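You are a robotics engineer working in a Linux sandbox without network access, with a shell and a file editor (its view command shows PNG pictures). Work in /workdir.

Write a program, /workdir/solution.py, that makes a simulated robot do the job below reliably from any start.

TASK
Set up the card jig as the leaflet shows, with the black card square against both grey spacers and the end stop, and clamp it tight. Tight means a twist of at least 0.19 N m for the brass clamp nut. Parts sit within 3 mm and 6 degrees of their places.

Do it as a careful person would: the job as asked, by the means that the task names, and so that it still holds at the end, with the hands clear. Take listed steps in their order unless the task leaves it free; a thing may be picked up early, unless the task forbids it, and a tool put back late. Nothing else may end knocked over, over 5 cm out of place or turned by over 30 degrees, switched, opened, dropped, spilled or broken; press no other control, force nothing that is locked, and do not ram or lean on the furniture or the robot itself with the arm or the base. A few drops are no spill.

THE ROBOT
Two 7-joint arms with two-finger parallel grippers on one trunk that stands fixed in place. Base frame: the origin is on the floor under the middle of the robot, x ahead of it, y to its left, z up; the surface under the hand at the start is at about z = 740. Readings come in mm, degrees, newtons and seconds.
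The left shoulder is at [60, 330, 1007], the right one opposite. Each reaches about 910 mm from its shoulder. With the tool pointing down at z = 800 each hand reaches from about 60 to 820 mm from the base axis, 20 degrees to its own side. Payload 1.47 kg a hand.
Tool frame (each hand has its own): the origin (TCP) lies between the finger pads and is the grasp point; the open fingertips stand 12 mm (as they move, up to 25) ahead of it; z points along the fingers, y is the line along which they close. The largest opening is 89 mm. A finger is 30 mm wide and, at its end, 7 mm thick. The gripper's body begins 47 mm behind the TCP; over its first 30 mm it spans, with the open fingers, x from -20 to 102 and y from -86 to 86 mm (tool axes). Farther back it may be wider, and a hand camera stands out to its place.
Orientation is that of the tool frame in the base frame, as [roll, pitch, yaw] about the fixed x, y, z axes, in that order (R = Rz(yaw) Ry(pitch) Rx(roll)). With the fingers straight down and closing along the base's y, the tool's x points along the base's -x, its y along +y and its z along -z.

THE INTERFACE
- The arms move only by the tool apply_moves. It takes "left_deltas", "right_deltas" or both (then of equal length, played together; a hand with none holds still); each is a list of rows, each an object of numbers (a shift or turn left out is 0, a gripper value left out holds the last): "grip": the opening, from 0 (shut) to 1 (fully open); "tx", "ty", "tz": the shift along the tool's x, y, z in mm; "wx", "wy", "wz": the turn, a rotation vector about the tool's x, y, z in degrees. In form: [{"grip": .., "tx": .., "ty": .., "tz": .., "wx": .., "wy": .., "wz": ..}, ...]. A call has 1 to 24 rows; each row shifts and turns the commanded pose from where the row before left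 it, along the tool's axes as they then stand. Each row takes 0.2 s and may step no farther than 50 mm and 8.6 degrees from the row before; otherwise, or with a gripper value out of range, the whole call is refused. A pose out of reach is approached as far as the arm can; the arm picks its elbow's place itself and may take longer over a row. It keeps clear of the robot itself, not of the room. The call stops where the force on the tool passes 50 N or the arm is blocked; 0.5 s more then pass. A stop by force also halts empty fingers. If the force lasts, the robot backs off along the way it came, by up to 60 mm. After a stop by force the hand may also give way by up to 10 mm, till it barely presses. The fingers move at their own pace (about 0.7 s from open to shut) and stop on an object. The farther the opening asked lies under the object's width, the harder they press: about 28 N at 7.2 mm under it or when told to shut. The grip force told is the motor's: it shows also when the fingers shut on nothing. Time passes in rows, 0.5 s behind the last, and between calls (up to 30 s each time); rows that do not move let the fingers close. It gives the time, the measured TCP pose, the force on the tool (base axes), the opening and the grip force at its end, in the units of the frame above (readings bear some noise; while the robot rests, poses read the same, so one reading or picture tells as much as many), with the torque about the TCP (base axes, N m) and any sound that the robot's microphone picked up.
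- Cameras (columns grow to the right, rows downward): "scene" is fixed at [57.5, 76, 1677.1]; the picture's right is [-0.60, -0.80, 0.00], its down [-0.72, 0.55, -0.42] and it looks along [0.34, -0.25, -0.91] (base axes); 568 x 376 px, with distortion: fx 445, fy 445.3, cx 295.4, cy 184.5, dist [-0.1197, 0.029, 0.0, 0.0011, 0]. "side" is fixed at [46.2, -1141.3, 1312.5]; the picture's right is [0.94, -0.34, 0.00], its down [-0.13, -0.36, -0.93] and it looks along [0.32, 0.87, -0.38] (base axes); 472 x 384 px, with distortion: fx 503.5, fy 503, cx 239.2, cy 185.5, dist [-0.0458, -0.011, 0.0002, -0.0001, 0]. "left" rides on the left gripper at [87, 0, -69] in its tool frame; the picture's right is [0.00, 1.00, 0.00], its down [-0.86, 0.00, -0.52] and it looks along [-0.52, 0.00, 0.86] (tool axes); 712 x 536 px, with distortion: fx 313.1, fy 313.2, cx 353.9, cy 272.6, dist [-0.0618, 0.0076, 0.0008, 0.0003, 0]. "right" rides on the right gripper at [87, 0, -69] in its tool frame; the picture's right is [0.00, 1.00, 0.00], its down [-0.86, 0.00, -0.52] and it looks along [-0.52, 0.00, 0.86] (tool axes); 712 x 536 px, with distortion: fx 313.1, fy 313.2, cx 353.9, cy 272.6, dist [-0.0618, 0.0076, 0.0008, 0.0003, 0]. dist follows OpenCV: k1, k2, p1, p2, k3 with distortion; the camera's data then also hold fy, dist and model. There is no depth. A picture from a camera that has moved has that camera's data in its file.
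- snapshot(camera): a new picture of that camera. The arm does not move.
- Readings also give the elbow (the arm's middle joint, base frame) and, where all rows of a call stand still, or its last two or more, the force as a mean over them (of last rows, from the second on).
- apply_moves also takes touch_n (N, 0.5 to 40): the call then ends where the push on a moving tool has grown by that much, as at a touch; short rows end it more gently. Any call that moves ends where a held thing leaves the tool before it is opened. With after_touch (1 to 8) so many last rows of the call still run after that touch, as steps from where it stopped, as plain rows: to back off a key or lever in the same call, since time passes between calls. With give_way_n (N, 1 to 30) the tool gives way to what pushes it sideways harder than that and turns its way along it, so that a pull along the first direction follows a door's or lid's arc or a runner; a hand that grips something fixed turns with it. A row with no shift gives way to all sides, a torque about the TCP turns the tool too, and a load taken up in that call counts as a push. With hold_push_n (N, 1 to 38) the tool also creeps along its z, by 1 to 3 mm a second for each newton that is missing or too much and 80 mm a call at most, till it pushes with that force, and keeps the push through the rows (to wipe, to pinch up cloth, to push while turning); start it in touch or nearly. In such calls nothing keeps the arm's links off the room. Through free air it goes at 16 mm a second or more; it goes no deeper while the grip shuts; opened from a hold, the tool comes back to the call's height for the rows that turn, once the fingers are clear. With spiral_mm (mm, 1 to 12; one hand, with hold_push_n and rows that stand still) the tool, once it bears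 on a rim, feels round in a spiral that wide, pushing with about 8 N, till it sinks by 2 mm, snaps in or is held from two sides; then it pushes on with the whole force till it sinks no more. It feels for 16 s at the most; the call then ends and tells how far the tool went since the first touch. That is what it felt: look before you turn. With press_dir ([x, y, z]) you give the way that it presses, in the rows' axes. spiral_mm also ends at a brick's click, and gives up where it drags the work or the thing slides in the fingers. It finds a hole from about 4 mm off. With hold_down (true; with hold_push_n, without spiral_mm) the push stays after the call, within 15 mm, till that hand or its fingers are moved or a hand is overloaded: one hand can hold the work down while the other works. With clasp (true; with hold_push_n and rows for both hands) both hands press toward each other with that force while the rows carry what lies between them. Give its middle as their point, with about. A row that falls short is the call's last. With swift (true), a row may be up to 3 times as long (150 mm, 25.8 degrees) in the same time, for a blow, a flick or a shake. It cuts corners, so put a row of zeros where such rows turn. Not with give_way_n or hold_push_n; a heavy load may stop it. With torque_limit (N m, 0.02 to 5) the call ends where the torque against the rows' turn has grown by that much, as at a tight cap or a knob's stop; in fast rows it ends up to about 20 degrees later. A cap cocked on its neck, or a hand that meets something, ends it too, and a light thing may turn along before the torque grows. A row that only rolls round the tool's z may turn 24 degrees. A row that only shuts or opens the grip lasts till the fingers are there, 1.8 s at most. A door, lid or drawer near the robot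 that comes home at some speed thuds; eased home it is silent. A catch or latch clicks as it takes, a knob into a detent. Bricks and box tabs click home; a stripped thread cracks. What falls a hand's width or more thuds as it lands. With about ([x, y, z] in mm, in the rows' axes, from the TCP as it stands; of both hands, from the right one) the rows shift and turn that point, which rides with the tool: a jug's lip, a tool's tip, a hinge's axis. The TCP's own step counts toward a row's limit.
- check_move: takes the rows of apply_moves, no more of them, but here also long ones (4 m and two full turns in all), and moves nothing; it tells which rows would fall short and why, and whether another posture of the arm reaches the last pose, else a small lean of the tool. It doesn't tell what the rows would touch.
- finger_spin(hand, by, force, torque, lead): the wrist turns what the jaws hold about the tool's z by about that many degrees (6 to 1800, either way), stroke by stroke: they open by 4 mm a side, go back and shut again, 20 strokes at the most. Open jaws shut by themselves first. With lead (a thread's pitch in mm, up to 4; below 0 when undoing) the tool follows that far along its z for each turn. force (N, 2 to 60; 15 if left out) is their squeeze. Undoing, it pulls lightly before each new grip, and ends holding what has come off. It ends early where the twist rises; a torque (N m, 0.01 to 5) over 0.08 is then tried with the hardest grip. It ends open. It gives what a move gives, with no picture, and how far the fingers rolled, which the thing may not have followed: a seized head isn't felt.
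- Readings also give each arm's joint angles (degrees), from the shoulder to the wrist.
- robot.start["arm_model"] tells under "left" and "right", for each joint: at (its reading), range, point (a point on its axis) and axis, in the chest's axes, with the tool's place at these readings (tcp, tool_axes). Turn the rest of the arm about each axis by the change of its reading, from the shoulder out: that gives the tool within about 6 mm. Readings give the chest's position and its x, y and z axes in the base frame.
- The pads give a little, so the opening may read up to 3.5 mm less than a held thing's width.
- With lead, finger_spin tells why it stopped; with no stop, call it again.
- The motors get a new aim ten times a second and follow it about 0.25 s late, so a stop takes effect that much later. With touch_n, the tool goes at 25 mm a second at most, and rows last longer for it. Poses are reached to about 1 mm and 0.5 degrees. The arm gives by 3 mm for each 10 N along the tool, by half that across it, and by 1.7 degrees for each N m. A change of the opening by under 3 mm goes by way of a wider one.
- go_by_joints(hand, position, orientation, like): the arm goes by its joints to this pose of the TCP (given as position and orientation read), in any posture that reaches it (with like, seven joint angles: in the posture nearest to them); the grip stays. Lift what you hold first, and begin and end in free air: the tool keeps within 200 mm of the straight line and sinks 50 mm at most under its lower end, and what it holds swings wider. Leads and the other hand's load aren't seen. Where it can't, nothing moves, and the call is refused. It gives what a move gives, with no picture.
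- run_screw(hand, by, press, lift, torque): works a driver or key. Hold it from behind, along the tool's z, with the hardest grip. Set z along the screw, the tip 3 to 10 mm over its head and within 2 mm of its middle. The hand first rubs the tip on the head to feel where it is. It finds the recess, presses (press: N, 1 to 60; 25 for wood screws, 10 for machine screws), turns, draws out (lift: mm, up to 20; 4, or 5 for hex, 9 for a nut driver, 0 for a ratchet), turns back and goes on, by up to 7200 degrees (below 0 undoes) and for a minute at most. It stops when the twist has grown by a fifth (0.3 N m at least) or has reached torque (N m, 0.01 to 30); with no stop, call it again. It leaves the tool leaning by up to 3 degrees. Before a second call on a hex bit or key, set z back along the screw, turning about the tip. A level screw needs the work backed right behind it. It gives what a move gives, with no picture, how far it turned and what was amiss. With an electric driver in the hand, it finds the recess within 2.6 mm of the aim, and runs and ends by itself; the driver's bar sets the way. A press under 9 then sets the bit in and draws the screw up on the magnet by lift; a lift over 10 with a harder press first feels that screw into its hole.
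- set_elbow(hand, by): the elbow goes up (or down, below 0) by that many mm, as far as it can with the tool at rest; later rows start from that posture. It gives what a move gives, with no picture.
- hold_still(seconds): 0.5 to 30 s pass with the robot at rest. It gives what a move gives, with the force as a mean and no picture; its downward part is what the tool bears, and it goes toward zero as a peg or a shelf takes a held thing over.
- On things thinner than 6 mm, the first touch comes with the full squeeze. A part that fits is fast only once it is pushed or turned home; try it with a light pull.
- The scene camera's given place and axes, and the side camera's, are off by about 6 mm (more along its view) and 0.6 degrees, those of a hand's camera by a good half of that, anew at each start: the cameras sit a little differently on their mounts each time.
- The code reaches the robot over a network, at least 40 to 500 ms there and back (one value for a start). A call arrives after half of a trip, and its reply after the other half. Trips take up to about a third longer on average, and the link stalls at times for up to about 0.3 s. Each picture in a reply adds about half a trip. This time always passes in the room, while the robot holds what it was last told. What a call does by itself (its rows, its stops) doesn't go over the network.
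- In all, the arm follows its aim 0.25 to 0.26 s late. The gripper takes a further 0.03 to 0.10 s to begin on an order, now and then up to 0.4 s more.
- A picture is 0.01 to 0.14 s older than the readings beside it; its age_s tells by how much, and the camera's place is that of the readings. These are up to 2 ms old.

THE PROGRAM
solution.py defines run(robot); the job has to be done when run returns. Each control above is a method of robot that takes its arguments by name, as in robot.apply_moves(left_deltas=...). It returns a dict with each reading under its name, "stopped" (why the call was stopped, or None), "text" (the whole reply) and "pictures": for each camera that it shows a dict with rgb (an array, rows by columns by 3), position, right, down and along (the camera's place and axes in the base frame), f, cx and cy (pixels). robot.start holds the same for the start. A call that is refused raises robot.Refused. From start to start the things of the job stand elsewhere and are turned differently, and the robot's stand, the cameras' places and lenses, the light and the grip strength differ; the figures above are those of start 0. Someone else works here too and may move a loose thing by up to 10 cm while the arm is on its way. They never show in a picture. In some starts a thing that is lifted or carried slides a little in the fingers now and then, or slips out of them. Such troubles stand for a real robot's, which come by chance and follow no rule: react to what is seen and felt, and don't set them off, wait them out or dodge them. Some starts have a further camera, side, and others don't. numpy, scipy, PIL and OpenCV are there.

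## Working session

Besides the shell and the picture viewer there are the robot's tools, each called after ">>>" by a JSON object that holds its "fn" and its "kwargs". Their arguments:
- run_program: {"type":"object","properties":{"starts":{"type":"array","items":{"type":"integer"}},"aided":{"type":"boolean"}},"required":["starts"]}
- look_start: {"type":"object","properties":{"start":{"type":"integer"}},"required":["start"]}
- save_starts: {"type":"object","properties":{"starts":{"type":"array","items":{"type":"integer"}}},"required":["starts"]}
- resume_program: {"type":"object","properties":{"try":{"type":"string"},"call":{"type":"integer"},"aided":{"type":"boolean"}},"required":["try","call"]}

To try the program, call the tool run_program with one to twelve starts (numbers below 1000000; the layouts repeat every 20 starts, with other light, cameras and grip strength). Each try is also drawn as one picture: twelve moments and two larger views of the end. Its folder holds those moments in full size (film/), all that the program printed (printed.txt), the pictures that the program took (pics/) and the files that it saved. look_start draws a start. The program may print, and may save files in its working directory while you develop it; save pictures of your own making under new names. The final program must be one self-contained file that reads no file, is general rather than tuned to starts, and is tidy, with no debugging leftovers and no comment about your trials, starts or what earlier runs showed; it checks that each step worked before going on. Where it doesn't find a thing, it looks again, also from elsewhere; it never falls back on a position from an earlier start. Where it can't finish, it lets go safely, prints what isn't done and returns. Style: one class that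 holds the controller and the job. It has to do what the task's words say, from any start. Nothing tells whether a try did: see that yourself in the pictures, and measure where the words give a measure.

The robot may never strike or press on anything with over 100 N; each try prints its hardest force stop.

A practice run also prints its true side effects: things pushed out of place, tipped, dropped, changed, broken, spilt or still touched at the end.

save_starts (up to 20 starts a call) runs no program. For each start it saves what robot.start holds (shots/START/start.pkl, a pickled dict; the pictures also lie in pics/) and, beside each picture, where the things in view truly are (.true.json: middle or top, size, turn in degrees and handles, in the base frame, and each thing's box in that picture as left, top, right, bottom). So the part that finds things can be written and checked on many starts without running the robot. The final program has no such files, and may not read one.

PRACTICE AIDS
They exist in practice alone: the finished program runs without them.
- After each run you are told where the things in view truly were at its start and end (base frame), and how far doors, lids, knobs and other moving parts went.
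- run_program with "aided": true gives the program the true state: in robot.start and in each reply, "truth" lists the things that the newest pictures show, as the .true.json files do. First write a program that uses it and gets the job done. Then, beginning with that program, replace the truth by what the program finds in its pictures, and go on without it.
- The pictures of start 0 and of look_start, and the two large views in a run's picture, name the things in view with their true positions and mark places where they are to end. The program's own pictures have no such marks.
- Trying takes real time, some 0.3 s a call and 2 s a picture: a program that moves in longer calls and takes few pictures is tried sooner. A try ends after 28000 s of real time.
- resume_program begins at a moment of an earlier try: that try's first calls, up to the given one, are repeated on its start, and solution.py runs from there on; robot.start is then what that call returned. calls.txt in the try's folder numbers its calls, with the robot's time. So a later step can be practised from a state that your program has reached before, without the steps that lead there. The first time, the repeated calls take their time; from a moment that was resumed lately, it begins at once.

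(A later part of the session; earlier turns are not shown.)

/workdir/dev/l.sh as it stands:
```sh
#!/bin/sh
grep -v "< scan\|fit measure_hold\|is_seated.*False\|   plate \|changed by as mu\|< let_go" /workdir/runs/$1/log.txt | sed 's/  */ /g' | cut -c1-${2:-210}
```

>>> {"fn": "run_program", "kwargs": {"starts": [163,165,166,168,170,173,175,176,177,179], "aided": true}}

```text
start 163: the program ran to its end; ended at 1288 s after 500 calls; force stops 0; side effects: none; picture: runs/028_start163/film.png
truly, at the start (base frame, mm): riser block middle [309.0, 97.0, 754.0], turned -88.0 degrees; end stop middle [309.0, -193.0, 758.0], turned 165.0 degrees; grey spacer middle [503.0, 243.0, 748.0], turned -10.0 degrees; grey spacer middle [500.0, 195.0, 748.0], turned -1.0 degrees; metal card middle [413.0, 95.0, 760.0], turned -90.0 degrees; toe clamp middle [399.0, -181.0, 759.0], turned 148.0 degrees; brass clamp nut middle [485.0, -202.0, 747.0], turned 127.0 degrees; cup stem middle [405.0, 245.0, 770.0], turned -90.0 degrees; hose fitting middle [405.0, 185.0, 765.0], turned -90.0 degrees; flange stand middle [387.0, 388.0, 787.0], turned -90.0 degrees; suction head board middle [365.0, 375.0, 755.0], turned -90.0 degrees; guide bush middle [297.0, 285.0, 758.0], turned -90.0 degrees; suction cup middle [297.0, 345.0, 759.0], turned -90.0 degrees; flange disc middle [315.0, 200.0, 752.0], turned -80.0 degrees; metal card middle [619.0, 241.0, 742.0], turned -90.0 degrees; metal card middle [618.0, 240.0, 740.0], turned -90.0 degrees
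truly, at the end (base frame, mm): riser block middle [370.0, -43.0, 766.0], turned -90.0 degrees; end stop middle [422.0, -44.0, 770.0], turned 90.0 degrees; grey spacer middle [342.0, 0.0, 768.0], turned 0.0 degrees; grey spacer middle [398.0, -1.0, 768.0], turned 36.0 degrees; metal card middle [370.0, -42.0, 772.0], turned -90.0 degrees; toe clamp middle [369.0, -97.0, 770.0], turned -90.0 degrees; brass clamp nut middle [369.0, -93.0, 788.0], turned -164.0 degrees; suction cup middle [297.0, 345.0, 759.0], turned -90.0 degrees; guide bush middle [297.0, 285.0, 758.0], turned -90.0 degrees; cup stem middle [405.0, 245.0, 770.0], turned -90.0 degrees; flange stand middle [387.0, 388.0, 787.0], turned -90.0 degrees; steel flange nut middle [297.0, 405.0, 755.0], turned -90.0 degrees; suction head board middle [365.0, 375.0, 755.0], turned -90.0 degrees; flange disc middle [315.0, 200.0, 752.0], turned -80.0 degrees; steel flange nut middle [297.0, 465.0, 755.0], turned -90.0 degrees; hose fitting middle [405.0, 185.0, 765.0], turned -90.0 degrees
truly, parts that move: amber laser shield slides from 0 (shut) to 165 (open) mm: 165 at the start, 165 to 165 on the way, 165 at the end
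The grey spacer slipped out of the fingers.
The grey spacer slipped out of the fingers.
The end stop slipped out of the fingers.
The black card slipped out of the fingers.
The toe clamp slipped out of the fingers.
The brass nut slipped out of the fingers.
The card is square and clamped tight.
SUMMARY seated 7 plate [0. 0. 0. 0. 0. 0.]

start 165: the program ran to its end; ended at 1753 s after 595 calls; force stops 0; side effects: none; picture: runs/028_start165/film.png
truly, at the start (base frame, mm): riser block middle [377.0, 141.0, 754.0], turned 49.0 degrees; end stop middle [421.0, -159.0, 758.0], turned 139.0 degrees; grey spacer middle [570.0, 294.0, 748.0], turned 20.0 degrees; grey spacer middle [568.0, 230.0, 748.0], turned 10.0 degrees; metal card middle [463.0, 145.0, 760.0], turned -90.0 degrees; toe clamp middle [553.0, -118.0, 745.0], turned 125.0 degrees; brass clamp nut middle [316.0, -79.0, 755.0], turned 112.0 degrees; jig plate middle [423.0, -1.0, 771.0], turned -90.0 degrees; card jig leaflet middle [703.0, 0.0, 864.0], turned -90.0 degrees; card jig board middle [415.0, -5.0, 751.0], turned -90.0 degrees; cup stem middle [455.0, 295.0, 770.0], turned -90.0 degrees; hose fitting middle [455.0, 235.0, 765.0], turned -90.0 degrees; flange disc middle [365.0, 250.0, 752.0], turned -80.0 degrees; guide bush middle [347.0, 335.0, 758.0], turned -90.0 degrees; suction cup middle [347.0, 395.0, 759.0], turned -90.0 degrees; amber laser shield middle [872.0, -25.0, 1060.0], slid to 165.0 (shut 0.0, open 165.0)
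truly, at the end (base frame, mm): riser block middle [419.0, -6.0, 766.0], turned 89.0 degrees; end stop middle [471.0, -7.0, 770.0], turned 89.0 degrees; grey spacer middle [392.0, 37.0, 768.0], turned 107.0 degrees; grey spacer middle [447.0, 36.0, 768.0], turned -60.0 degrees; metal card middle [419.0, -5.0, 772.0], turned 89.0 degrees; toe clamp middle [418.0, -60.0, 770.0], turned -91.0 degrees; brass clamp nut middle [418.0, -56.0, 788.0], turned 135.0 degrees; suction cup middle [347.0, 395.0, 759.0], turned -90.0 degrees; guide bush middle [347.0, 335.0, 758.0], turned -90.0 degrees; steel flange nut middle [347.0, 455.0, 755.0], turned -90.0 degrees; cup stem middle [455.0, 295.0, 770.0], turned -90.0 degrees; flange stand middle [437.0, 438.0, 787.0], turned -90.0 degrees; flange disc middle [365.0, 250.0, 752.0], turned -80.0 degrees; suction head board middle [415.0, 425.0, 755.0], turned -90.0 degrees; steel flange nut middle [347.0, 515.0, 755.0], turned -90.0 degrees; hose fitting middle [455.0, 235.0, 765.0], turned -90.0 degrees
truly, parts that move: amber laser shield slides from 0 (shut) to 165 (open) mm: 165 at the start, 165 to 165 on the way, 165 at the end
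The riser block slipped out of the fingers.
The grey spacer slipped out of the fingers.
The grey spacer slipped out of the fingers.
The grey spacer slipped out of the fingers.
The end stop slipped out of the fingers.
The black card slipped out of the fingers.
The black card slipped out of the fingers.
The toe clamp slipped out of the fingers.
The brass nut slipped out of the fingers.
The card is square and clamped tight.
SUMMARY seated 7 plate [ -1.  -12.6   0.    0.    0.   -0.3]

start 166: the program ran to its end; ended at 1294 s after 425 calls; force stops 0; side effects: none; picture: runs/028_start166/film.png
truly, at the start (base frame, mm): riser block middle [637.0, 49.0, 750.0], turned 179.0 degrees; end stop middle [524.0, -119.0, 758.0], turned 145.0 degrees; grey spacer middle [656.0, 336.0, 748.0], turned -143.0 degrees; grey spacer middle [666.0, 257.0, 748.0], turned 176.0 degrees; metal card middle [563.0, 145.0, 760.0], turned -90.0 degrees; toe clamp middle [636.0, -63.0, 745.0], turned -89.0 degrees; brass clamp nut middle [592.0, -153.0, 755.0], turned -33.0 degrees; flange disc middle [465.0, 250.0, 752.0], turned -80.0 degrees; guide bush middle [447.0, 335.0, 758.0], turned -90.0 degrees; hose fitting middle [555.0, 235.0, 765.0], turned -90.0 degrees; cup stem middle [555.0, 295.0, 770.0], turned -90.0 degrees; jig plate middle [523.0, -1.0, 771.0], turned -90.0 degrees; card jig board middle [515.0, -5.0, 751.0], turned -90.0 degrees; suction cup middle [447.0, 395.0, 759.0], turned -90.0 degrees; steel flange nut middle [447.0, 455.0, 755.0], turned -90.0 degrees; suction head board middle [515.0, 425.0, 755.0], turned -90.0 degrees
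truly, at the end (base frame, mm): riser block middle [521.0, 6.0, 766.0], turned -90.0 degrees; end stop middle [573.0, 6.0, 770.0], turned -90.0 degrees; grey spacer middle [492.0, 49.0, 768.0], turned 108.0 degrees; grey spacer middle [548.0, 49.0, 768.0], turned -72.0 degrees; metal card middle [521.0, 8.0, 772.0], turned 90.0 degrees; toe clamp middle [519.0, -48.0, 770.0], turned -90.0 degrees; brass clamp nut middle [520.0, -44.0, 788.0], turned -29.0 degrees; suction cup middle [447.0, 395.0, 759.0], turned -90.0 degrees; guide bush middle [447.0, 335.0, 758.0], turned -90.0 degrees; steel flange nut middle [447.0, 455.0, 755.0], turned -90.0 degrees; steel flange nut middle [447.0, 515.0, 755.0], turned -90.0 degrees; flange disc middle [465.0, 250.0, 752.0], turned -80.0 degrees; suction head board middle [515.0, 425.0, 755.0], turned -90.0 degrees; flange stand middle [537.0, 438.0, 787.0], turned -90.0 degrees; cup stem middle [555.0, 295.0, 770.0], turned -90.0 degrees; hose fitting middle [555.0, 235.0, 765.0], turned -90.0 degrees
truly, parts that move: amber laser shield slides from 0 (shut) to 165 (open) mm: 165 at the start, 165 to 165 on the way, 165 at the end
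The riser block slipped out of the fingers.
The grey spacer slipped out of the fingers.
The grey spacer slipped out of the fingers.
The end stop slipped out of the fingers.
The black card slipped out of the fingers.
The toe clamp slipped out of the fingers.
The card is square and clamped tight.
SUMMARY seated 7 plate [0. 0. 0. 0. 0. 0.]

start 168: the program ran to its end; ended at 1336 s after 457 calls; force stops 0; side effects: none; picture: runs/028_start168/film.png
truly, at the start (base frame, mm): riser block middle [309.0, 47.0, 754.0], turned -88.0 degrees; end stop middle [387.0, -254.0, 758.0], turned -12.0 degrees; grey spacer middle [520.0, 265.0, 748.0], turned 127.0 degrees; grey spacer middle [507.0, 98.0, 748.0], turned -153.0 degrees; metal card middle [413.0, 45.0, 760.0], turned -90.0 degrees; toe clamp middle [469.0, -268.0, 749.0], turned 125.0 degrees; brass clamp nut middle [502.0, -144.0, 747.0], turned -141.0 degrees; jig plate middle [372.0, -101.0, 771.0], turned -90.0 degrees; card jig leaflet middle [635.0, -105.0, 864.0], turned -90.0 degrees; card jig board middle [365.0, -105.0, 751.0], turned -90.0 degrees; cup stem middle [405.0, 195.0, 770.0], turned -90.0 degrees; hose fitting middle [405.0, 135.0, 765.0], turned -90.0 degrees; guide bush middle [297.0, 235.0, 758.0], turned -90.0 degrees; flange disc middle [315.0, 150.0, 752.0], turned -80.0 degrees; flange stand middle [387.0, 338.0, 787.0], turned -90.0 degrees; suction cup middle [297.0, 295.0, 759.0], turned -90.0 degrees
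truly, at the end (base frame, mm): riser block middle [370.0, -94.0, 766.0], turned -90.0 degrees; end stop middle [422.0, -93.0, 770.0], turned -90.0 degrees; grey spacer middle [342.0, -51.0, 768.0], turned -90.0 degrees; grey spacer middle [398.0, -51.0, 768.0], turned 37.0 degrees; metal card middle [370.0, -92.0, 772.0], turned -89.0 degrees; toe clamp middle [371.0, -147.0, 770.0], turned -90.0 degrees; brass clamp nut middle [370.0, -143.0, 788.0], turned -127.0 degrees; flange stand middle [387.0, 338.0, 787.0], turned -90.0 degrees; suction cup middle [297.0, 295.0, 759.0], turned -90.0 degrees; steel flange nut middle [297.0, 355.0, 755.0], turned -90.0 degrees; guide bush middle [297.0, 235.0, 758.0], turned -90.0 degrees; suction head board middle [365.0, 325.0, 755.0], turned -90.0 degrees; steel flange nut middle [297.0, 415.0, 755.0], turned -90.0 degrees; cup stem middle [405.0, 195.0, 770.0], turned -90.0 degrees; suction arm middle [362.0, 503.0, 761.0], turned 0.0 degrees; flange disc middle [315.0, 150.0, 752.0], turned -80.0 degrees
truly, parts that move: amber laser shield slides from 0 (shut) to 165 (open) mm: 165 at the start, 165 to 165 on the way, 165 at the end
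The riser block slipped out of the fingers.
The grey spacer slipped out of the fingers.
The grey spacer slipped out of the fingers.
The end stop slipped out of the fingers.
The toe clamp slipped out of the fingers.
The brass nut slipped out of the fingers.
The card is square and clamped tight.
SUMMARY seated 7 plate [0. 0. 0. 0. 0. 0.]

start 170: the program ran to its end; ended at 1549 s after 532 calls; force stops 0; side effects: none; picture: runs/028_start170/film.png
truly, at the start (base frame, mm): riser block middle [409.0, 97.0, 754.0], turned -88.0 degrees; end stop middle [446.0, -209.0, 758.0], turned 68.0 degrees; grey spacer middle [607.0, 318.0, 748.0], turned -147.0 degrees; grey spacer middle [615.0, 201.0, 748.0], turned -89.0 degrees; metal card middle [513.0, 95.0, 760.0], turned -90.0 degrees; toe clamp middle [539.0, -206.0, 759.0], turned -18.0 degrees; brass clamp nut middle [378.0, 18.0, 755.0], turned -176.0 degrees; jig plate middle [473.0, -50.0, 771.0], turned -90.0 degrees; card jig board middle [465.0, -55.0, 751.0], turned -90.0 degrees; guide bush middle [397.0, 285.0, 758.0], turned -90.0 degrees; cup stem middle [505.0, 245.0, 770.0], turned -90.0 degrees; flange disc middle [415.0, 200.0, 752.0], turned -80.0 degrees; hose fitting middle [505.0, 185.0, 765.0], turned -90.0 degrees; suction cup middle [397.0, 345.0, 759.0], turned -90.0 degrees; card jig leaflet middle [709.0, -59.0, 864.0], turned -91.0 degrees; steel flange nut middle [397.0, 405.0, 755.0], turned -90.0 degrees
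truly, at the end (base frame, mm): riser block middle [470.0, -43.0, 766.0], turned -90.0 degrees; end stop middle [523.0, -43.0, 770.0], turned 90.0 degrees; grey spacer middle [442.0, 0.0, 768.0], turned 126.0 degrees; grey spacer middle [498.0, -1.0, 768.0], turned 24.0 degrees; metal card middle [471.0, -42.0, 772.0], turned -90.0 degrees; toe clamp middle [471.0, -97.0, 770.0], turned -90.0 degrees; brass clamp nut middle [470.0, -93.0, 788.0], turned 168.0 degrees; suction cup middle [397.0, 345.0, 759.0], turned -90.0 degrees; guide bush middle [397.0, 285.0, 758.0], turned -90.0 degrees; steel flange nut middle [397.0, 405.0, 755.0], turned -90.0 degrees; steel flange nut middle [397.0, 465.0, 755.0], turned -90.0 degrees; flange stand middle [487.0, 388.0, 787.0], turned -90.0 degrees; flange disc middle [415.0, 200.0, 752.0], turned -80.0 degrees; suction head board middle [465.0, 375.0, 755.0], turned -90.0 degrees; cup stem middle [505.0, 245.0, 770.0], turned -90.0 degrees; hose fitting middle [505.0, 185.0, 765.0], turned -90.0 degrees
The riser block slipped out of the fingers.
The grey spacer slipped out of the fingers.
The grey spacer slipped out of the fingers.
The end stop slipped out of the fingers.
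The black card slipped out of the fingers.
The black card slipped out of the fingers.
The toe clamp slipped out of the fingers.
The brass nut slipped out of the fingers.
The card is square and clamped tight.
SUMMARY seated 7 plate [0. 0. 0. 0. 0. 0.]

start 173: the program ran to its end; ended at 1291 s after 415 calls; force stops 0; side effects: none; picture: runs/028_start173/film.png
truly, at the start (base frame, mm): riser block middle [359.0, 47.0, 754.0], turned -88.0 degrees; end stop middle [403.0, -218.0, 758.0], turned 16.0 degrees; grey spacer middle [561.0, 206.0, 748.0], turned 17.0 degrees; grey spacer middle [551.0, 104.0, 748.0], turned -154.0 degrees; metal card middle [463.0, 45.0, 760.0], turned -90.0 degrees; toe clamp middle [467.0, -233.0, 759.0], turned 101.0 degrees; brass clamp nut middle [557.0, -142.0, 747.0], turned 68.0 degrees; cup stem middle [455.0, 195.0, 770.0], turned -90.0 degrees; hose fitting middle [455.0, 135.0, 765.0], turned -90.0 degrees; guide bush middle [347.0, 235.0, 758.0], turned -90.0 degrees; suction cup middle [347.0, 295.0, 759.0], turned -90.0 degrees; flange stand middle [437.0, 338.0, 787.0], turned -90.0 degrees; flange disc middle [365.0, 150.0, 752.0], turned -80.0 degrees; suction head board middle [415.0, 325.0, 755.0], turned -90.0 degrees; steel flange nut middle [347.0, 355.0, 755.0], turned -90.0 degrees; jig plate middle [422.0, -101.0, 771.0], turned -90.0 degrees
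truly, at the end (base frame, mm): riser block middle [420.0, -94.0, 766.0], turned -90.0 degrees; end stop middle [472.0, -94.0, 770.0], turned -90.0 degrees; grey spacer middle [392.0, -51.0, 768.0], turned 25.0 degrees; grey spacer middle [448.0, -51.0, 768.0], turned -1.0 degrees; metal card middle [420.0, -92.0, 772.0], turned -90.0 degrees; toe clamp middle [420.0, -146.0, 770.0], turned -90.0 degrees; brass clamp nut middle [420.0, -143.0, 788.0], turned -156.0 degrees; suction cup middle [347.0, 295.0, 759.0], turned -90.0 degrees; steel flange nut middle [347.0, 355.0, 755.0], turned -90.0 degrees; guide bush middle [347.0, 235.0, 758.0], turned -90.0 degrees; flange stand middle [437.0, 338.0, 787.0], turned -90.0 degrees; steel flange nut middle [347.0, 415.0, 755.0], turned -90.0 degrees; suction head board middle [415.0, 325.0, 755.0], turned -90.0 degrees; cup stem middle [455.0, 195.0, 770.0], turned -90.0 degrees; suction arm middle [412.0, 503.0, 761.0], turned 0.0 degrees; flange disc middle [365.0, 150.0, 752.0], turned -80.0 degrees
The grey spacer slipped out of the fingers.
The grey spacer slipped out of the fingers.
The end stop slipped out of the fingers.
The black card slipped out of the fingers.
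The toe clamp slipped out of the fingers.
The brass nut slipped out of the fingers.
The card is square and clamped tight.
SUMMARY seated 7 plate [0. 0. 0. 0. 0. 0.]

start 175: the program ran to its end; ended at 1125 s after 401 calls; force stops 0; side effects: none; picture: runs/028_start175/film.png
truly, at the start (base frame, mm): riser block middle [459.0, 47.0, 754.0], turned -88.0 degrees; end stop middle [518.0, -252.0, 758.0], turned 71.0 degrees; grey spacer middle [648.0, 227.0, 748.0], turned 9.0 degrees; grey spacer middle [653.0, 102.0, 748.0], turned 138.0 degrees; metal card middle [563.0, 45.0, 760.0], turned -90.0 degrees; toe clamp middle [645.0, -110.0, 745.0], turned -69.0 degrees; brass clamp nut middle [425.0, -146.0, 755.0], turned -1.0 degrees; flange disc middle [465.0, 150.0, 752.0], turned -80.0 degrees; guide bush middle [447.0, 235.0, 758.0], turned -90.0 degrees; cup stem middle [555.0, 195.0, 770.0], turned -90.0 degrees; hose fitting middle [555.0, 135.0, 765.0], turned -90.0 degrees; jig plate middle [522.0, -101.0, 771.0], turned -90.0 degrees; card jig board middle [515.0, -105.0, 751.0], turned -90.0 degrees; suction cup middle [447.0, 295.0, 759.0], turned -90.0 degrees; steel flange nut middle [447.0, 355.0, 755.0], turned -90.0 degrees; suction head board middle [515.0, 325.0, 755.0], turned -90.0 degrees
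truly, at the end (base frame, mm): riser block middle [520.0, -93.0, 766.0], turned -90.0 degrees; end stop middle [573.0, -93.0, 770.0], turned 90.0 degrees; grey spacer middle [492.0, -51.0, 768.0], turned 14.0 degrees; grey spacer middle [548.0, -51.0, 768.0], turned -56.0 degrees; metal card middle [521.0, -92.0, 772.0], turned -90.0 degrees; toe clamp middle [521.0, -147.0, 770.0], turned -90.0 degrees; brass clamp nut middle [520.0, -143.0, 788.0], turned 24.0 degrees; suction cup middle [447.0, 295.0, 759.0], turned -90.0 degrees; steel flange nut middle [447.0, 355.0, 755.0], turned -90.0 degrees; guide bush middle [447.0, 235.0, 758.0], turned -90.0 degrees; steel flange nut middle [447.0, 415.0, 755.0], turned -90.0 degrees; flange stand middle [537.0, 338.0, 787.0], turned -90.0 degrees; suction head board middle [515.0, 325.0, 755.0], turned -90.0 degrees; flange disc middle [465.0, 150.0, 752.0], turned -80.0 degrees; suction arm middle [512.0, 503.0, 761.0], turned 0.0 degrees; cup stem middle [555.0, 195.0, 770.0], turned -90.0 degrees
The riser block slipped out of the fingers.
The grey spacer slipped out of the fingers.
The grey spacer slipped out of the fingers.
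The end stop slipped out of the fingers.
The toe clamp slipped out of the fingers.
The brass nut slipped out of the fingers.
The card is square and clamped tight.
SUMMARY seated 7 plate [0. 0. 0. 0. 0. 0.]

start 176: the program ran to its end; ended at 964 s after 377 calls; force stops 0; side effects: none; picture: runs/028_start176/film.png
truly, at the start (base frame, mm): riser block middle [438.0, 40.0, 754.0], turned -88.0 degrees; end stop middle [460.0, -245.0, 758.0], turned -95.0 degrees; grey spacer middle [618.0, 200.0, 748.0], turned 168.0 degrees; grey spacer middle [604.0, 58.0, 748.0], turned -88.0 degrees; metal card middle [513.0, 45.0, 760.0], turned -90.0 degrees; toe clamp middle [574.0, -270.0, 749.0], turned 114.0 degrees; brass clamp nut middle [367.0, -160.0, 755.0], turned -127.0 degrees; guide bush middle [397.0, 235.0, 758.0], turned -90.0 degrees; cup stem middle [505.0, 195.0, 770.0], turned -90.0 degrees; suction cup middle [397.0, 295.0, 759.0], turned -90.0 degrees; flange disc middle [415.0, 150.0, 752.0], turned -80.0 degrees; hose fitting middle [505.0, 135.0, 765.0], turned -90.0 degrees; jig plate middle [472.0, -101.0, 771.0], turned -90.0 degrees; steel flange nut middle [397.0, 355.0, 755.0], turned -90.0 degrees; flange stand middle [487.0, 338.0, 787.0], turned -90.0 degrees; card jig board middle [465.0, -105.0, 751.0], turned -90.0 degrees
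truly, at the end (base frame, mm): riser block middle [470.0, -93.0, 766.0], turned -90.0 degrees; end stop middle [523.0, -94.0, 770.0], turned -90.0 degrees; grey spacer middle [442.0, -50.0, 768.0], turned 72.0 degrees; grey spacer middle [498.0, -51.0, 768.0], turned -1.0 degrees; metal card middle [471.0, -91.0, 772.0], turned -90.0 degrees; toe clamp middle [470.0, -146.0, 770.0], turned -90.0 degrees; brass clamp nut middle [470.0, -143.0, 788.0], turned -97.0 degrees; suction cup middle [397.0, 295.0, 759.0], turned -90.0 degrees; steel flange nut middle [397.0, 355.0, 755.0], turned -90.0 degrees; guide bush middle [397.0, 235.0, 758.0], turned -90.0 degrees; steel flange nut middle [397.0, 415.0, 755.0], turned -90.0 degrees; flange stand middle [487.0, 338.0, 787.0], turned -90.0 degrees; suction head board middle [465.0, 325.0, 755.0], turned -90.0 degrees; cup stem middle [505.0, 195.0, 770.0], turned -90.0 degrees; flange disc middle [415.0, 150.0, 752.0], turned -80.0 degrees; suction arm middle [462.0, 503.0, 761.0], turned 0.0 degrees
The riser block slipped out of the fingers.
The grey spacer slipped out of the fingers.
The grey spacer slipped out of the fingers.
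The black card slipped out of the fingers.
The toe clamp slipped out of the fingers.
The card is square and clamped tight.
SUMMARY seated 7 plate [0. 0. 0. 0. 0. 0.]

start 177: the program ran to its end; ended at 1269 s after 513 calls; force stops 0; side effects: none; picture: runs/028_start177/film.png
truly, at the start (base frame, mm): riser block middle [309.0, -53.0, 754.0], turned -88.0 degrees; end stop middle [302.0, -329.0, 758.0], turned 32.0 degrees; grey spacer middle [514.0, 183.0, 748.0], turned -51.0 degrees; grey spacer middle [496.0, 57.0, 748.0], turned -81.0 degrees; metal card middle [413.0, -55.0, 760.0], turned -90.0 degrees; toe clamp middle [483.0, -352.0, 749.0], turned -158.0 degrees; brass clamp nut middle [407.0, -345.0, 755.0], turned 75.0 degrees; cup stem middle [405.0, 95.0, 770.0], turned -90.0 degrees; card jig leaflet middle [643.0, -202.0, 864.0], turned -87.0 degrees; jig plate middle [372.0, -201.0, 771.0], turned -90.0 degrees; hose fitting middle [405.0, 35.0, 765.0], turned -90.0 degrees; card jig board middle [365.0, -205.0, 751.0], turned -90.0 degrees; flange disc middle [315.0, 50.0, 752.0], turned -80.0 degrees; guide bush middle [297.0, 135.0, 758.0], turned -90.0 degrees; suction cup middle [297.0, 195.0, 759.0], turned -90.0 degrees; flange stand middle [387.0, 238.0, 787.0], turned -90.0 degrees
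truly, at the end (base frame, mm): riser block middle [370.0, -193.0, 766.0], turned -90.0 degrees; end stop middle [423.0, -193.0, 770.0], turned -90.0 degrees; grey spacer middle [342.0, -151.0, 768.0], turned 90.0 degrees; grey spacer middle [398.0, -151.0, 768.0], turned 108.0 degrees; metal card middle [371.0, -192.0, 772.0], turned -90.0 degrees; toe clamp middle [370.0, -247.0, 770.0], turned -90.0 degrees; brass clamp nut middle [370.0, -243.0, 788.0], turned 106.0 degrees; steel flange nut middle [297.0, 315.0, 755.0], turned -90.0 degrees; suction arm middle [362.0, 403.0, 761.0], turned 0.0 degrees; flange stand middle [387.0, 238.0, 787.0], turned -90.0 degrees; steel flange nut middle [297.0, 255.0, 755.0], turned -90.0 degrees; suction cup middle [297.0, 195.0, 759.0], turned -90.0 degrees; suction head board middle [365.0, 225.0, 755.0], turned -90.0 degrees; guide bush middle [297.0, 135.0, 758.0], turned -90.0 degrees; cup stem middle [405.0, 95.0, 770.0], turned -90.0 degrees; suction head leaflet middle [357.0, 636.0, 851.0], turned -90.0 degrees
The riser block slipped out of the fingers.
The grey spacer slipped out of the fingers.
The grey spacer slipped out of the fingers.
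The end stop slipped out of the fingers.
The toe clamp slipped out of the fingers.
The brass nut slipped out of the fingers.
The card is square and clamped tight.
SUMMARY seated 7 plate [0. 0. 0. 0. 0. 0.]

start 179: the program ran to its end; ended at 1135 s after 391 calls; force stops 0; side effects: none; picture: runs/028_start179/film.png
truly, at the start (base frame, mm): riser block middle [447.0, 12.0, 754.0], turned 90.0 degrees; end stop middle [527.0, -319.0, 758.0], turned 99.0 degrees; grey spacer middle [649.0, 235.0, 748.0], turned 105.0 degrees; grey spacer middle [653.0, 63.0, 748.0], turned 14.0 degrees; metal card middle [563.0, -5.0, 760.0], turned -90.0 degrees; toe clamp middle [627.0, -299.0, 749.0], turned -164.0 degrees; brass clamp nut middle [425.0, -101.0, 755.0], turned 30.0 degrees; jig plate middle [522.0, -151.0, 771.0], turned -90.0 degrees; card jig board middle [515.0, -155.0, 751.0], turned -90.0 degrees; guide bush middle [447.0, 185.0, 758.0], turned -90.0 degrees; flange disc middle [465.0, 100.0, 752.0], turned -80.0 degrees; suction cup middle [447.0, 245.0, 759.0], turned -90.0 degrees; cup stem middle [555.0, 145.0, 770.0], turned -90.0 degrees; hose fitting middle [555.0, 85.0, 765.0], turned -90.0 degrees; card jig leaflet middle [800.0, -161.0, 864.0], turned -91.0 degrees; steel flange nut middle [447.0, 305.0, 755.0], turned -90.0 degrees
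truly, at the end (base frame, mm): riser block middle [520.0, -143.0, 766.0], turned 90.0 degrees; end stop middle [572.0, -143.0, 770.0], turned -91.0 degrees; grey spacer middle [492.0, -101.0, 768.0], turned 71.0 degrees; grey spacer middle [548.0, -101.0, 768.0], turned 86.0 degrees; metal card middle [520.0, -142.0, 772.0], turned -91.0 degrees; toe clamp middle [520.0, -197.0, 770.0], turned -90.0 degrees; brass clamp nut middle [519.0, -193.0, 788.0], turned 130.0 degrees; steel flange nut middle [447.0, 305.0, 755.0], turned -90.0 degrees; steel flange nut middle [447.0, 365.0, 755.0], turned -90.0 degrees; suction cup middle [447.0, 245.0, 759.0], turned -90.0 degrees; guide bush middle [447.0, 185.0, 758.0], turned -90.0 degrees; flange stand middle [537.0, 288.0, 787.0], turned -90.0 degrees; suction arm middle [512.0, 453.0, 761.0], turned 0.0 degrees; suction head board middle [515.0, 275.0, 755.0], turned -90.0 degrees; flange disc middle [465.0, 100.0, 752.0], turned -80.0 degrees; cup stem middle [555.0, 145.0, 770.0], turned -90.0 degrees
The riser block slipped out of the fingers.
The grey spacer slipped out of the fingers.
The grey spacer slipped out of the fingers.
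The end stop slipped out of the fingers.
The toe clamp slipped out of the fingers.
The brass nut slipped out of the fingers.
The card is square and clamped tight.
SUMMARY seated 7 plate [0. 0. 0. 0. 0. 0.]
```

```bash
cd /workdir; grep -n "   plate " runs/028_start165/log.txt | sed 's/  */ /g' | cut -c1-100 | head -30; echo; dev/l.sh 028_start165 200 | grep -v go_by_joints | sed -n 1,10p
```

```text
41:[217 c91] plate ([ 0.1 -0. -0.3 0. 0. 0. ], 0.98)
45:[229 c101] plate ([ 0.3 -0.1 -0.1 0. 0. -0. ], 0.97)
72:[321 c137] plate ([-0.5 -0.4 -0.3 0. 0. -0.1], 1.00)
75:[335 c147] plate ([-0.5 -0.1 -0.6 0. 0. -0.1], 0.98)
124:[527 c212] plate ([ 0. 0.1 -0.1 0. 0. -0.1], 1.00)
127:[541 c222] plate ([ 0.1 0.1 0. 0. 0. -0. ], 1.00)
154:[659 c258] plate ([ 0.2 -0.8 -0.4 0. 0. -0.2], 1.00)
158:[669 c265] plate ([-0.3 -0. -0.2 0. 0. -0.1], 1.00)
224:[1051 c365] plate ([-0.6 -3.9 -0.1 0. 0. -0.3], 0.36)
225:[1058 c369] plate ([ -1. -12.6 -0.1 0. 0. -0.3], 1.00)
257:[1196 c412] plate ([ -0.5 -11.9 -0.1 0. 0. -0.3], 0.98)
261:[1213 c425] plate ([ -1.5 -11.9 -0.8 0. 0. -0.3], 0.98)
265:[1219 c430] plate ([ -1. -12.4 -0.3 0. 0. -0.3], 1.00)
274:[1237 c440] plate ([ -0.9 -12.6 -0.3 0. 0. -0.3], 1.00)
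303:[1325 c475] plate ([ -0.7 -12.7 -0.3 0. 0. -0.4], 1.00)
306:[1337 c482] plate ([ -0.9 -12.4 -0. 0. 0. -0.4], 1.00)
360:[1548 c564] plate ([ -0.8 -12.4 -0.1 0. 0. -0.4], 1.00)
364:[1559 c572] plate ([ -0.9 -12.7 0.1 0. 0. -0.4], 1.00)
368:[1571 c576] plate ([ -1.1 -12.7 -0.2 0. 0. -0.4], 1.00)
376:[1736 c589] plate ([ -1.2 -12.4 -0. 0. 0. -0.8], 1.00)
381:[1747 c593] plate ([ -1.8 -12.8 -0.3 0. 0. -0.8], 1.00)

[24 c16] calibrate ([ 0.4 0.4 -3.2 -0.4 0.2 0.2], [ 2.6 3.4 -0.3 0. 0. -0.1], 1.00)
[24 c16] leaflet [347.6 -2.7 65.7 0. 29.8 -0.1]
[73 c34] calibrate ([ 0.6 1.9 -5.2 -0.1 0.4 0.2], [0.1 0.1 0.5 0. 0. 0.1], 1.00)
[107 c40] < inspect riser block [-45.7 140.9 -5.3 0.9 -0.4 -41.3] -> ([-45.5 141.3 -6. -0. 0. 138.8], (view, view))
[107 c40] < plan [-45.5 141.3 -6. -0. 0. 138.8] seating -> {part=riser block hand=right room=7 held=[ 0. 0. 20.9 180. 0. -0. ] across=48.00 cost=1.49 pinch=False target=[ -2.5 7.5 6. 0. 0. 180. ]}
[120 c45] fit take riser block [-45.5 141.6 -6. -0. 0.1 138.9] 1.00 moved [ 0.1 -0.1 0.1 -0. 0. 0.1] pic 12
[132 c52] < take -> True held [ -0.9 0. 20.9 -180. 0. 0. ] w 47.60
[135 c54] DROPPED riser block [-29.3 83.3 29.7 -0.1 -0.1 156.8]
[136 c55] !! travel failed right [ -3.4 7.5 44.9 180. 0. -180. ] at [-29.6 83.8 50.2 179.9 0. 156.7] (27.10, 25.80, 25.70, 113.40, -15.70, 44.00, -94.70) stretch 418.72 wrist 43.24
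[136 c55] < push_on_pins -> False [-28.8 83.5 29.3 -0.1 -0. 156.7]
```

```bash
cd /workdir; for r in runs/028_*; do echo "== $r  $(grep -c '< inspect' $r/log.txt) insp"; grep -n -e 'inspect.*-> None' -e 'take -> False'  -e '> rearrange' -e '> push_clear'  $r/log.txt | grep -v 'fit measure\|< tighten\|< rearrange\|< slide_card\|< give_up\|< push_clear' | sed 's/  */ /g' | cut -c1-110; done
```

```text
== runs/028_start163  20 insp
19:[116 c46] < take -> False held [ 0. 0. 20.9 180. 0. 180. ] w 62.00
144:[459 c209] < inspect end stop [38.9 -7.5 10. -0.1 -0. 97.7] -> None
150:[509 c218] > rearrange end stop [ 20.3 -104. 14.3 110.5 39.1 93.2]
165:[576 c242] > rearrange end stop [ -51.9 -150.4 -2.9 90. 0. -179.7]
275:[941 c397] < inspect brass nut [ 84.2 -119.3 -5. 0.1 0.1 -73.6] -> None
281:[965 c406] > rearrange brass nut [ 151.8 -112.2 -8. 90. -0. 105.2]
323:[1016 c433] > rearrange brass nut [ -51.4 -141.7 -0. 90. 0. 90.1]
== runs/028_start165  28 insp
29:[158 c66] < inspect riser block [-28.8 83.5 -6. -0.1 -0. 156.7] -> None
109:[425 c186] < inspect grey spacer [ 14.1 117.5 -4. -0.1 0.1 49.1] -> None
113:[468 c195] < inspect grey spacer [ 24.1 54.4 27.2 29.4 -1.4 -82.5] -> None
183:[774 c299] < take -> False held [ -0.9 1.3 19.3 -179.9 -0.2 -179.9] w 67.50
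190:[815 c308] < take -> False held [ 28.8 0. 19.4 -164. 0. -90. ] w 88.70
197:[858 c317] < take -> False held [-28.8 0. 19.4 164. 0. -90. ] w 88.70
205:[910 c330] < take -> False held [-28.8 0. 19.4 164. 0. -90. ] w 88.90
211:[935 c339] > push_clear black card [ 38. 179.6 -10.4 -11.5 2.3 -0.2]
238:[1082 c378] > rearrange black card [-20.7 -15.8 13.3 2.9 -4.2 68.5]
312:[1355 c489] < inspect brass nut [19.8 45.3 32.8 -4.5 -2. 3.4] -> None
332:[1432 c519] > rearrange brass nut [ -29. -50.7 12. 90. 0. -100.3]
335:[1432 c519] > push_clear brass nut [ -29. -50.7 12. 90. 0. -100.3]
342:[1480 c534] > rearrange brass nut [-29.4 -73.7 12. 90. -0. -90.1]
== runs/028_start166  18 insp
60:[260 c104] < inspect grey spacer [ 57.4 106.5 -4. 0.1 -0.3 43.2] -> None
120:[396 c155] < inspect grey spacer [ 57.6 201.7 -12. -0.1 -0.3 -27.5] -> None
186:[672 c251] < inspect black card [-5.6 4. 12.4 -0. 0.1 0.1] -> None
197:[814 c272] > rearrange black card [ 16.3 83.9 3.2 34.1 0. -178.8]
244:[976 c337] < take -> False held [ 10.5 0. 29.5 180. 0. 180. ] w 36.30
== runs/028_start168  18 insp
61:[266 c106] < inspect grey spacer [ 67.6 106.6 -4. 0.3 0.3 -179.1] -> None
96:[394 c159] < inspect grey spacer [ 116.6 313.3 -12. -0.2 0.1 -171.2] -> None
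134:[559 c221] > rearrange end stop [ 29.8 -111.1 -2.9 90. -0. -103.7]
137:[559 c221] > push_clear end stop [ 29.8 -111.1 -2.9 90. -0. -103.7]
146:[624 c239] > rearrange end stop [ 11.2 -112.1 -1.7 93.6 0.6 -82.1]
162:[710 c266] > rearrange end stop [ -48.6 -140. -2.9 90. 0. 180. ]
== runs/028_start170  26 insp
27:[148 c57] < inspect riser block [-37.6 86.8 -6. 0. 0.1 1.3] -> None
62:[271 c112] < inspect grey spacer [46.4 85.8 -4. -0. -0.1 61.9] -> None
128:[502 c205] < inspect end stop [ 33.1 -29.4 10. 0.1 -0. 84.7] -> None
164:[672 c254] < inspect black card [16.6 64.1 0.4 -0.2 -0.1 -0.1] -> None
185:[785 c279] > rearrange black card [ 27.5 103.1 -4.5 -13.6 1.9 8.7]
187:[785 c279] > push_clear black card [ 27.5 103.1 -4.5 -13.6 1.9 8.7]
195:[840 c289] > rearrange black card [ 5.8 104.2 -5.2 14.8 0.7 178.7]
240:[975 c346] > rearrange toe clamp [ 68.2 -152.2 -5. -54. -0.3 -5.3]
296:[1189 c431] < inspect brass nut [-36.4 -0.3 19. 0.2 0.3 37. ] -> None
302:[1221 c440] > rearrange brass nut [-79.8 35.8 0. 90. -0. -90.7]
314:[1252 c457] > rearrange brass nut [-77.7 38.3 -0.1 90. -0. -89.2]
326:[1281 c472] > rearrange brass nut [-77.4 38.1 0. 90. -0. -89.6]
== runs/028_start173  20 insp
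247:[1018 c347] > rearrange brass nut [123.7 -35.5 -13. 180. -0. 0.7]
== runs/028_start175  18 insp
23:[103 c39] < inspect riser block [-27.3 68. 6. -0.1 -0.2 0.8] -> None
62:[270 c109] < inspect grey spacer [46.4 81.6 8. -0.1 -0. 60.4] -> None
127:[516 c207] < inspect end stop [ 28.3 -51.6 10. 0.4 -0.4 83.5] -> None
133:[570 c216] > rearrange end stop [ 36.3 -108.6 -3. 90. 0. -148.4]
207:[819 c315] < inspect toe clamp [ 69.1 -24. -1.5 2.4 -7.1 -77.6] -> None
== runs/028_start176  17 insp
78:[245 c128] < take -> False held [ -3.5 -0. 22.7 -180. 0. -165. ] w 42.70
81:[255 c134] < inspect grey spacer [145.9 300. -12. 0. 0. 0.3] -> None
== runs/028_start177  19 insp
53:[219 c93] > rearrange grey spacer [117.6 146. -5.5 90. 0. 103.8]
102:[397 c176] < take -> False held [ -3.5 0. 22.7 180. 0. 180. ] w 42.90
105:[408 c182] < inspect grey spacer [141.6 382.7 -12. -0. 0. -0.9] -> None
261:[943 c425] > rearrange brass nut [ 34. -143.9 -5. -0. -0. -0. ]
== runs/028_start179  16 insp
58:[232 c96] < inspect grey spacer [ 97.8 164.5 -12. 0.2 -0.3 23.5] -> None
151:[478 c190] > rearrange end stop [ 49.2 -102.3 1.4 53.3 -0.3 -162.5]
256:[860 c331] > rearrange brass nut [-102. 23.8 -4.9 -180. 0. 5.1]
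```

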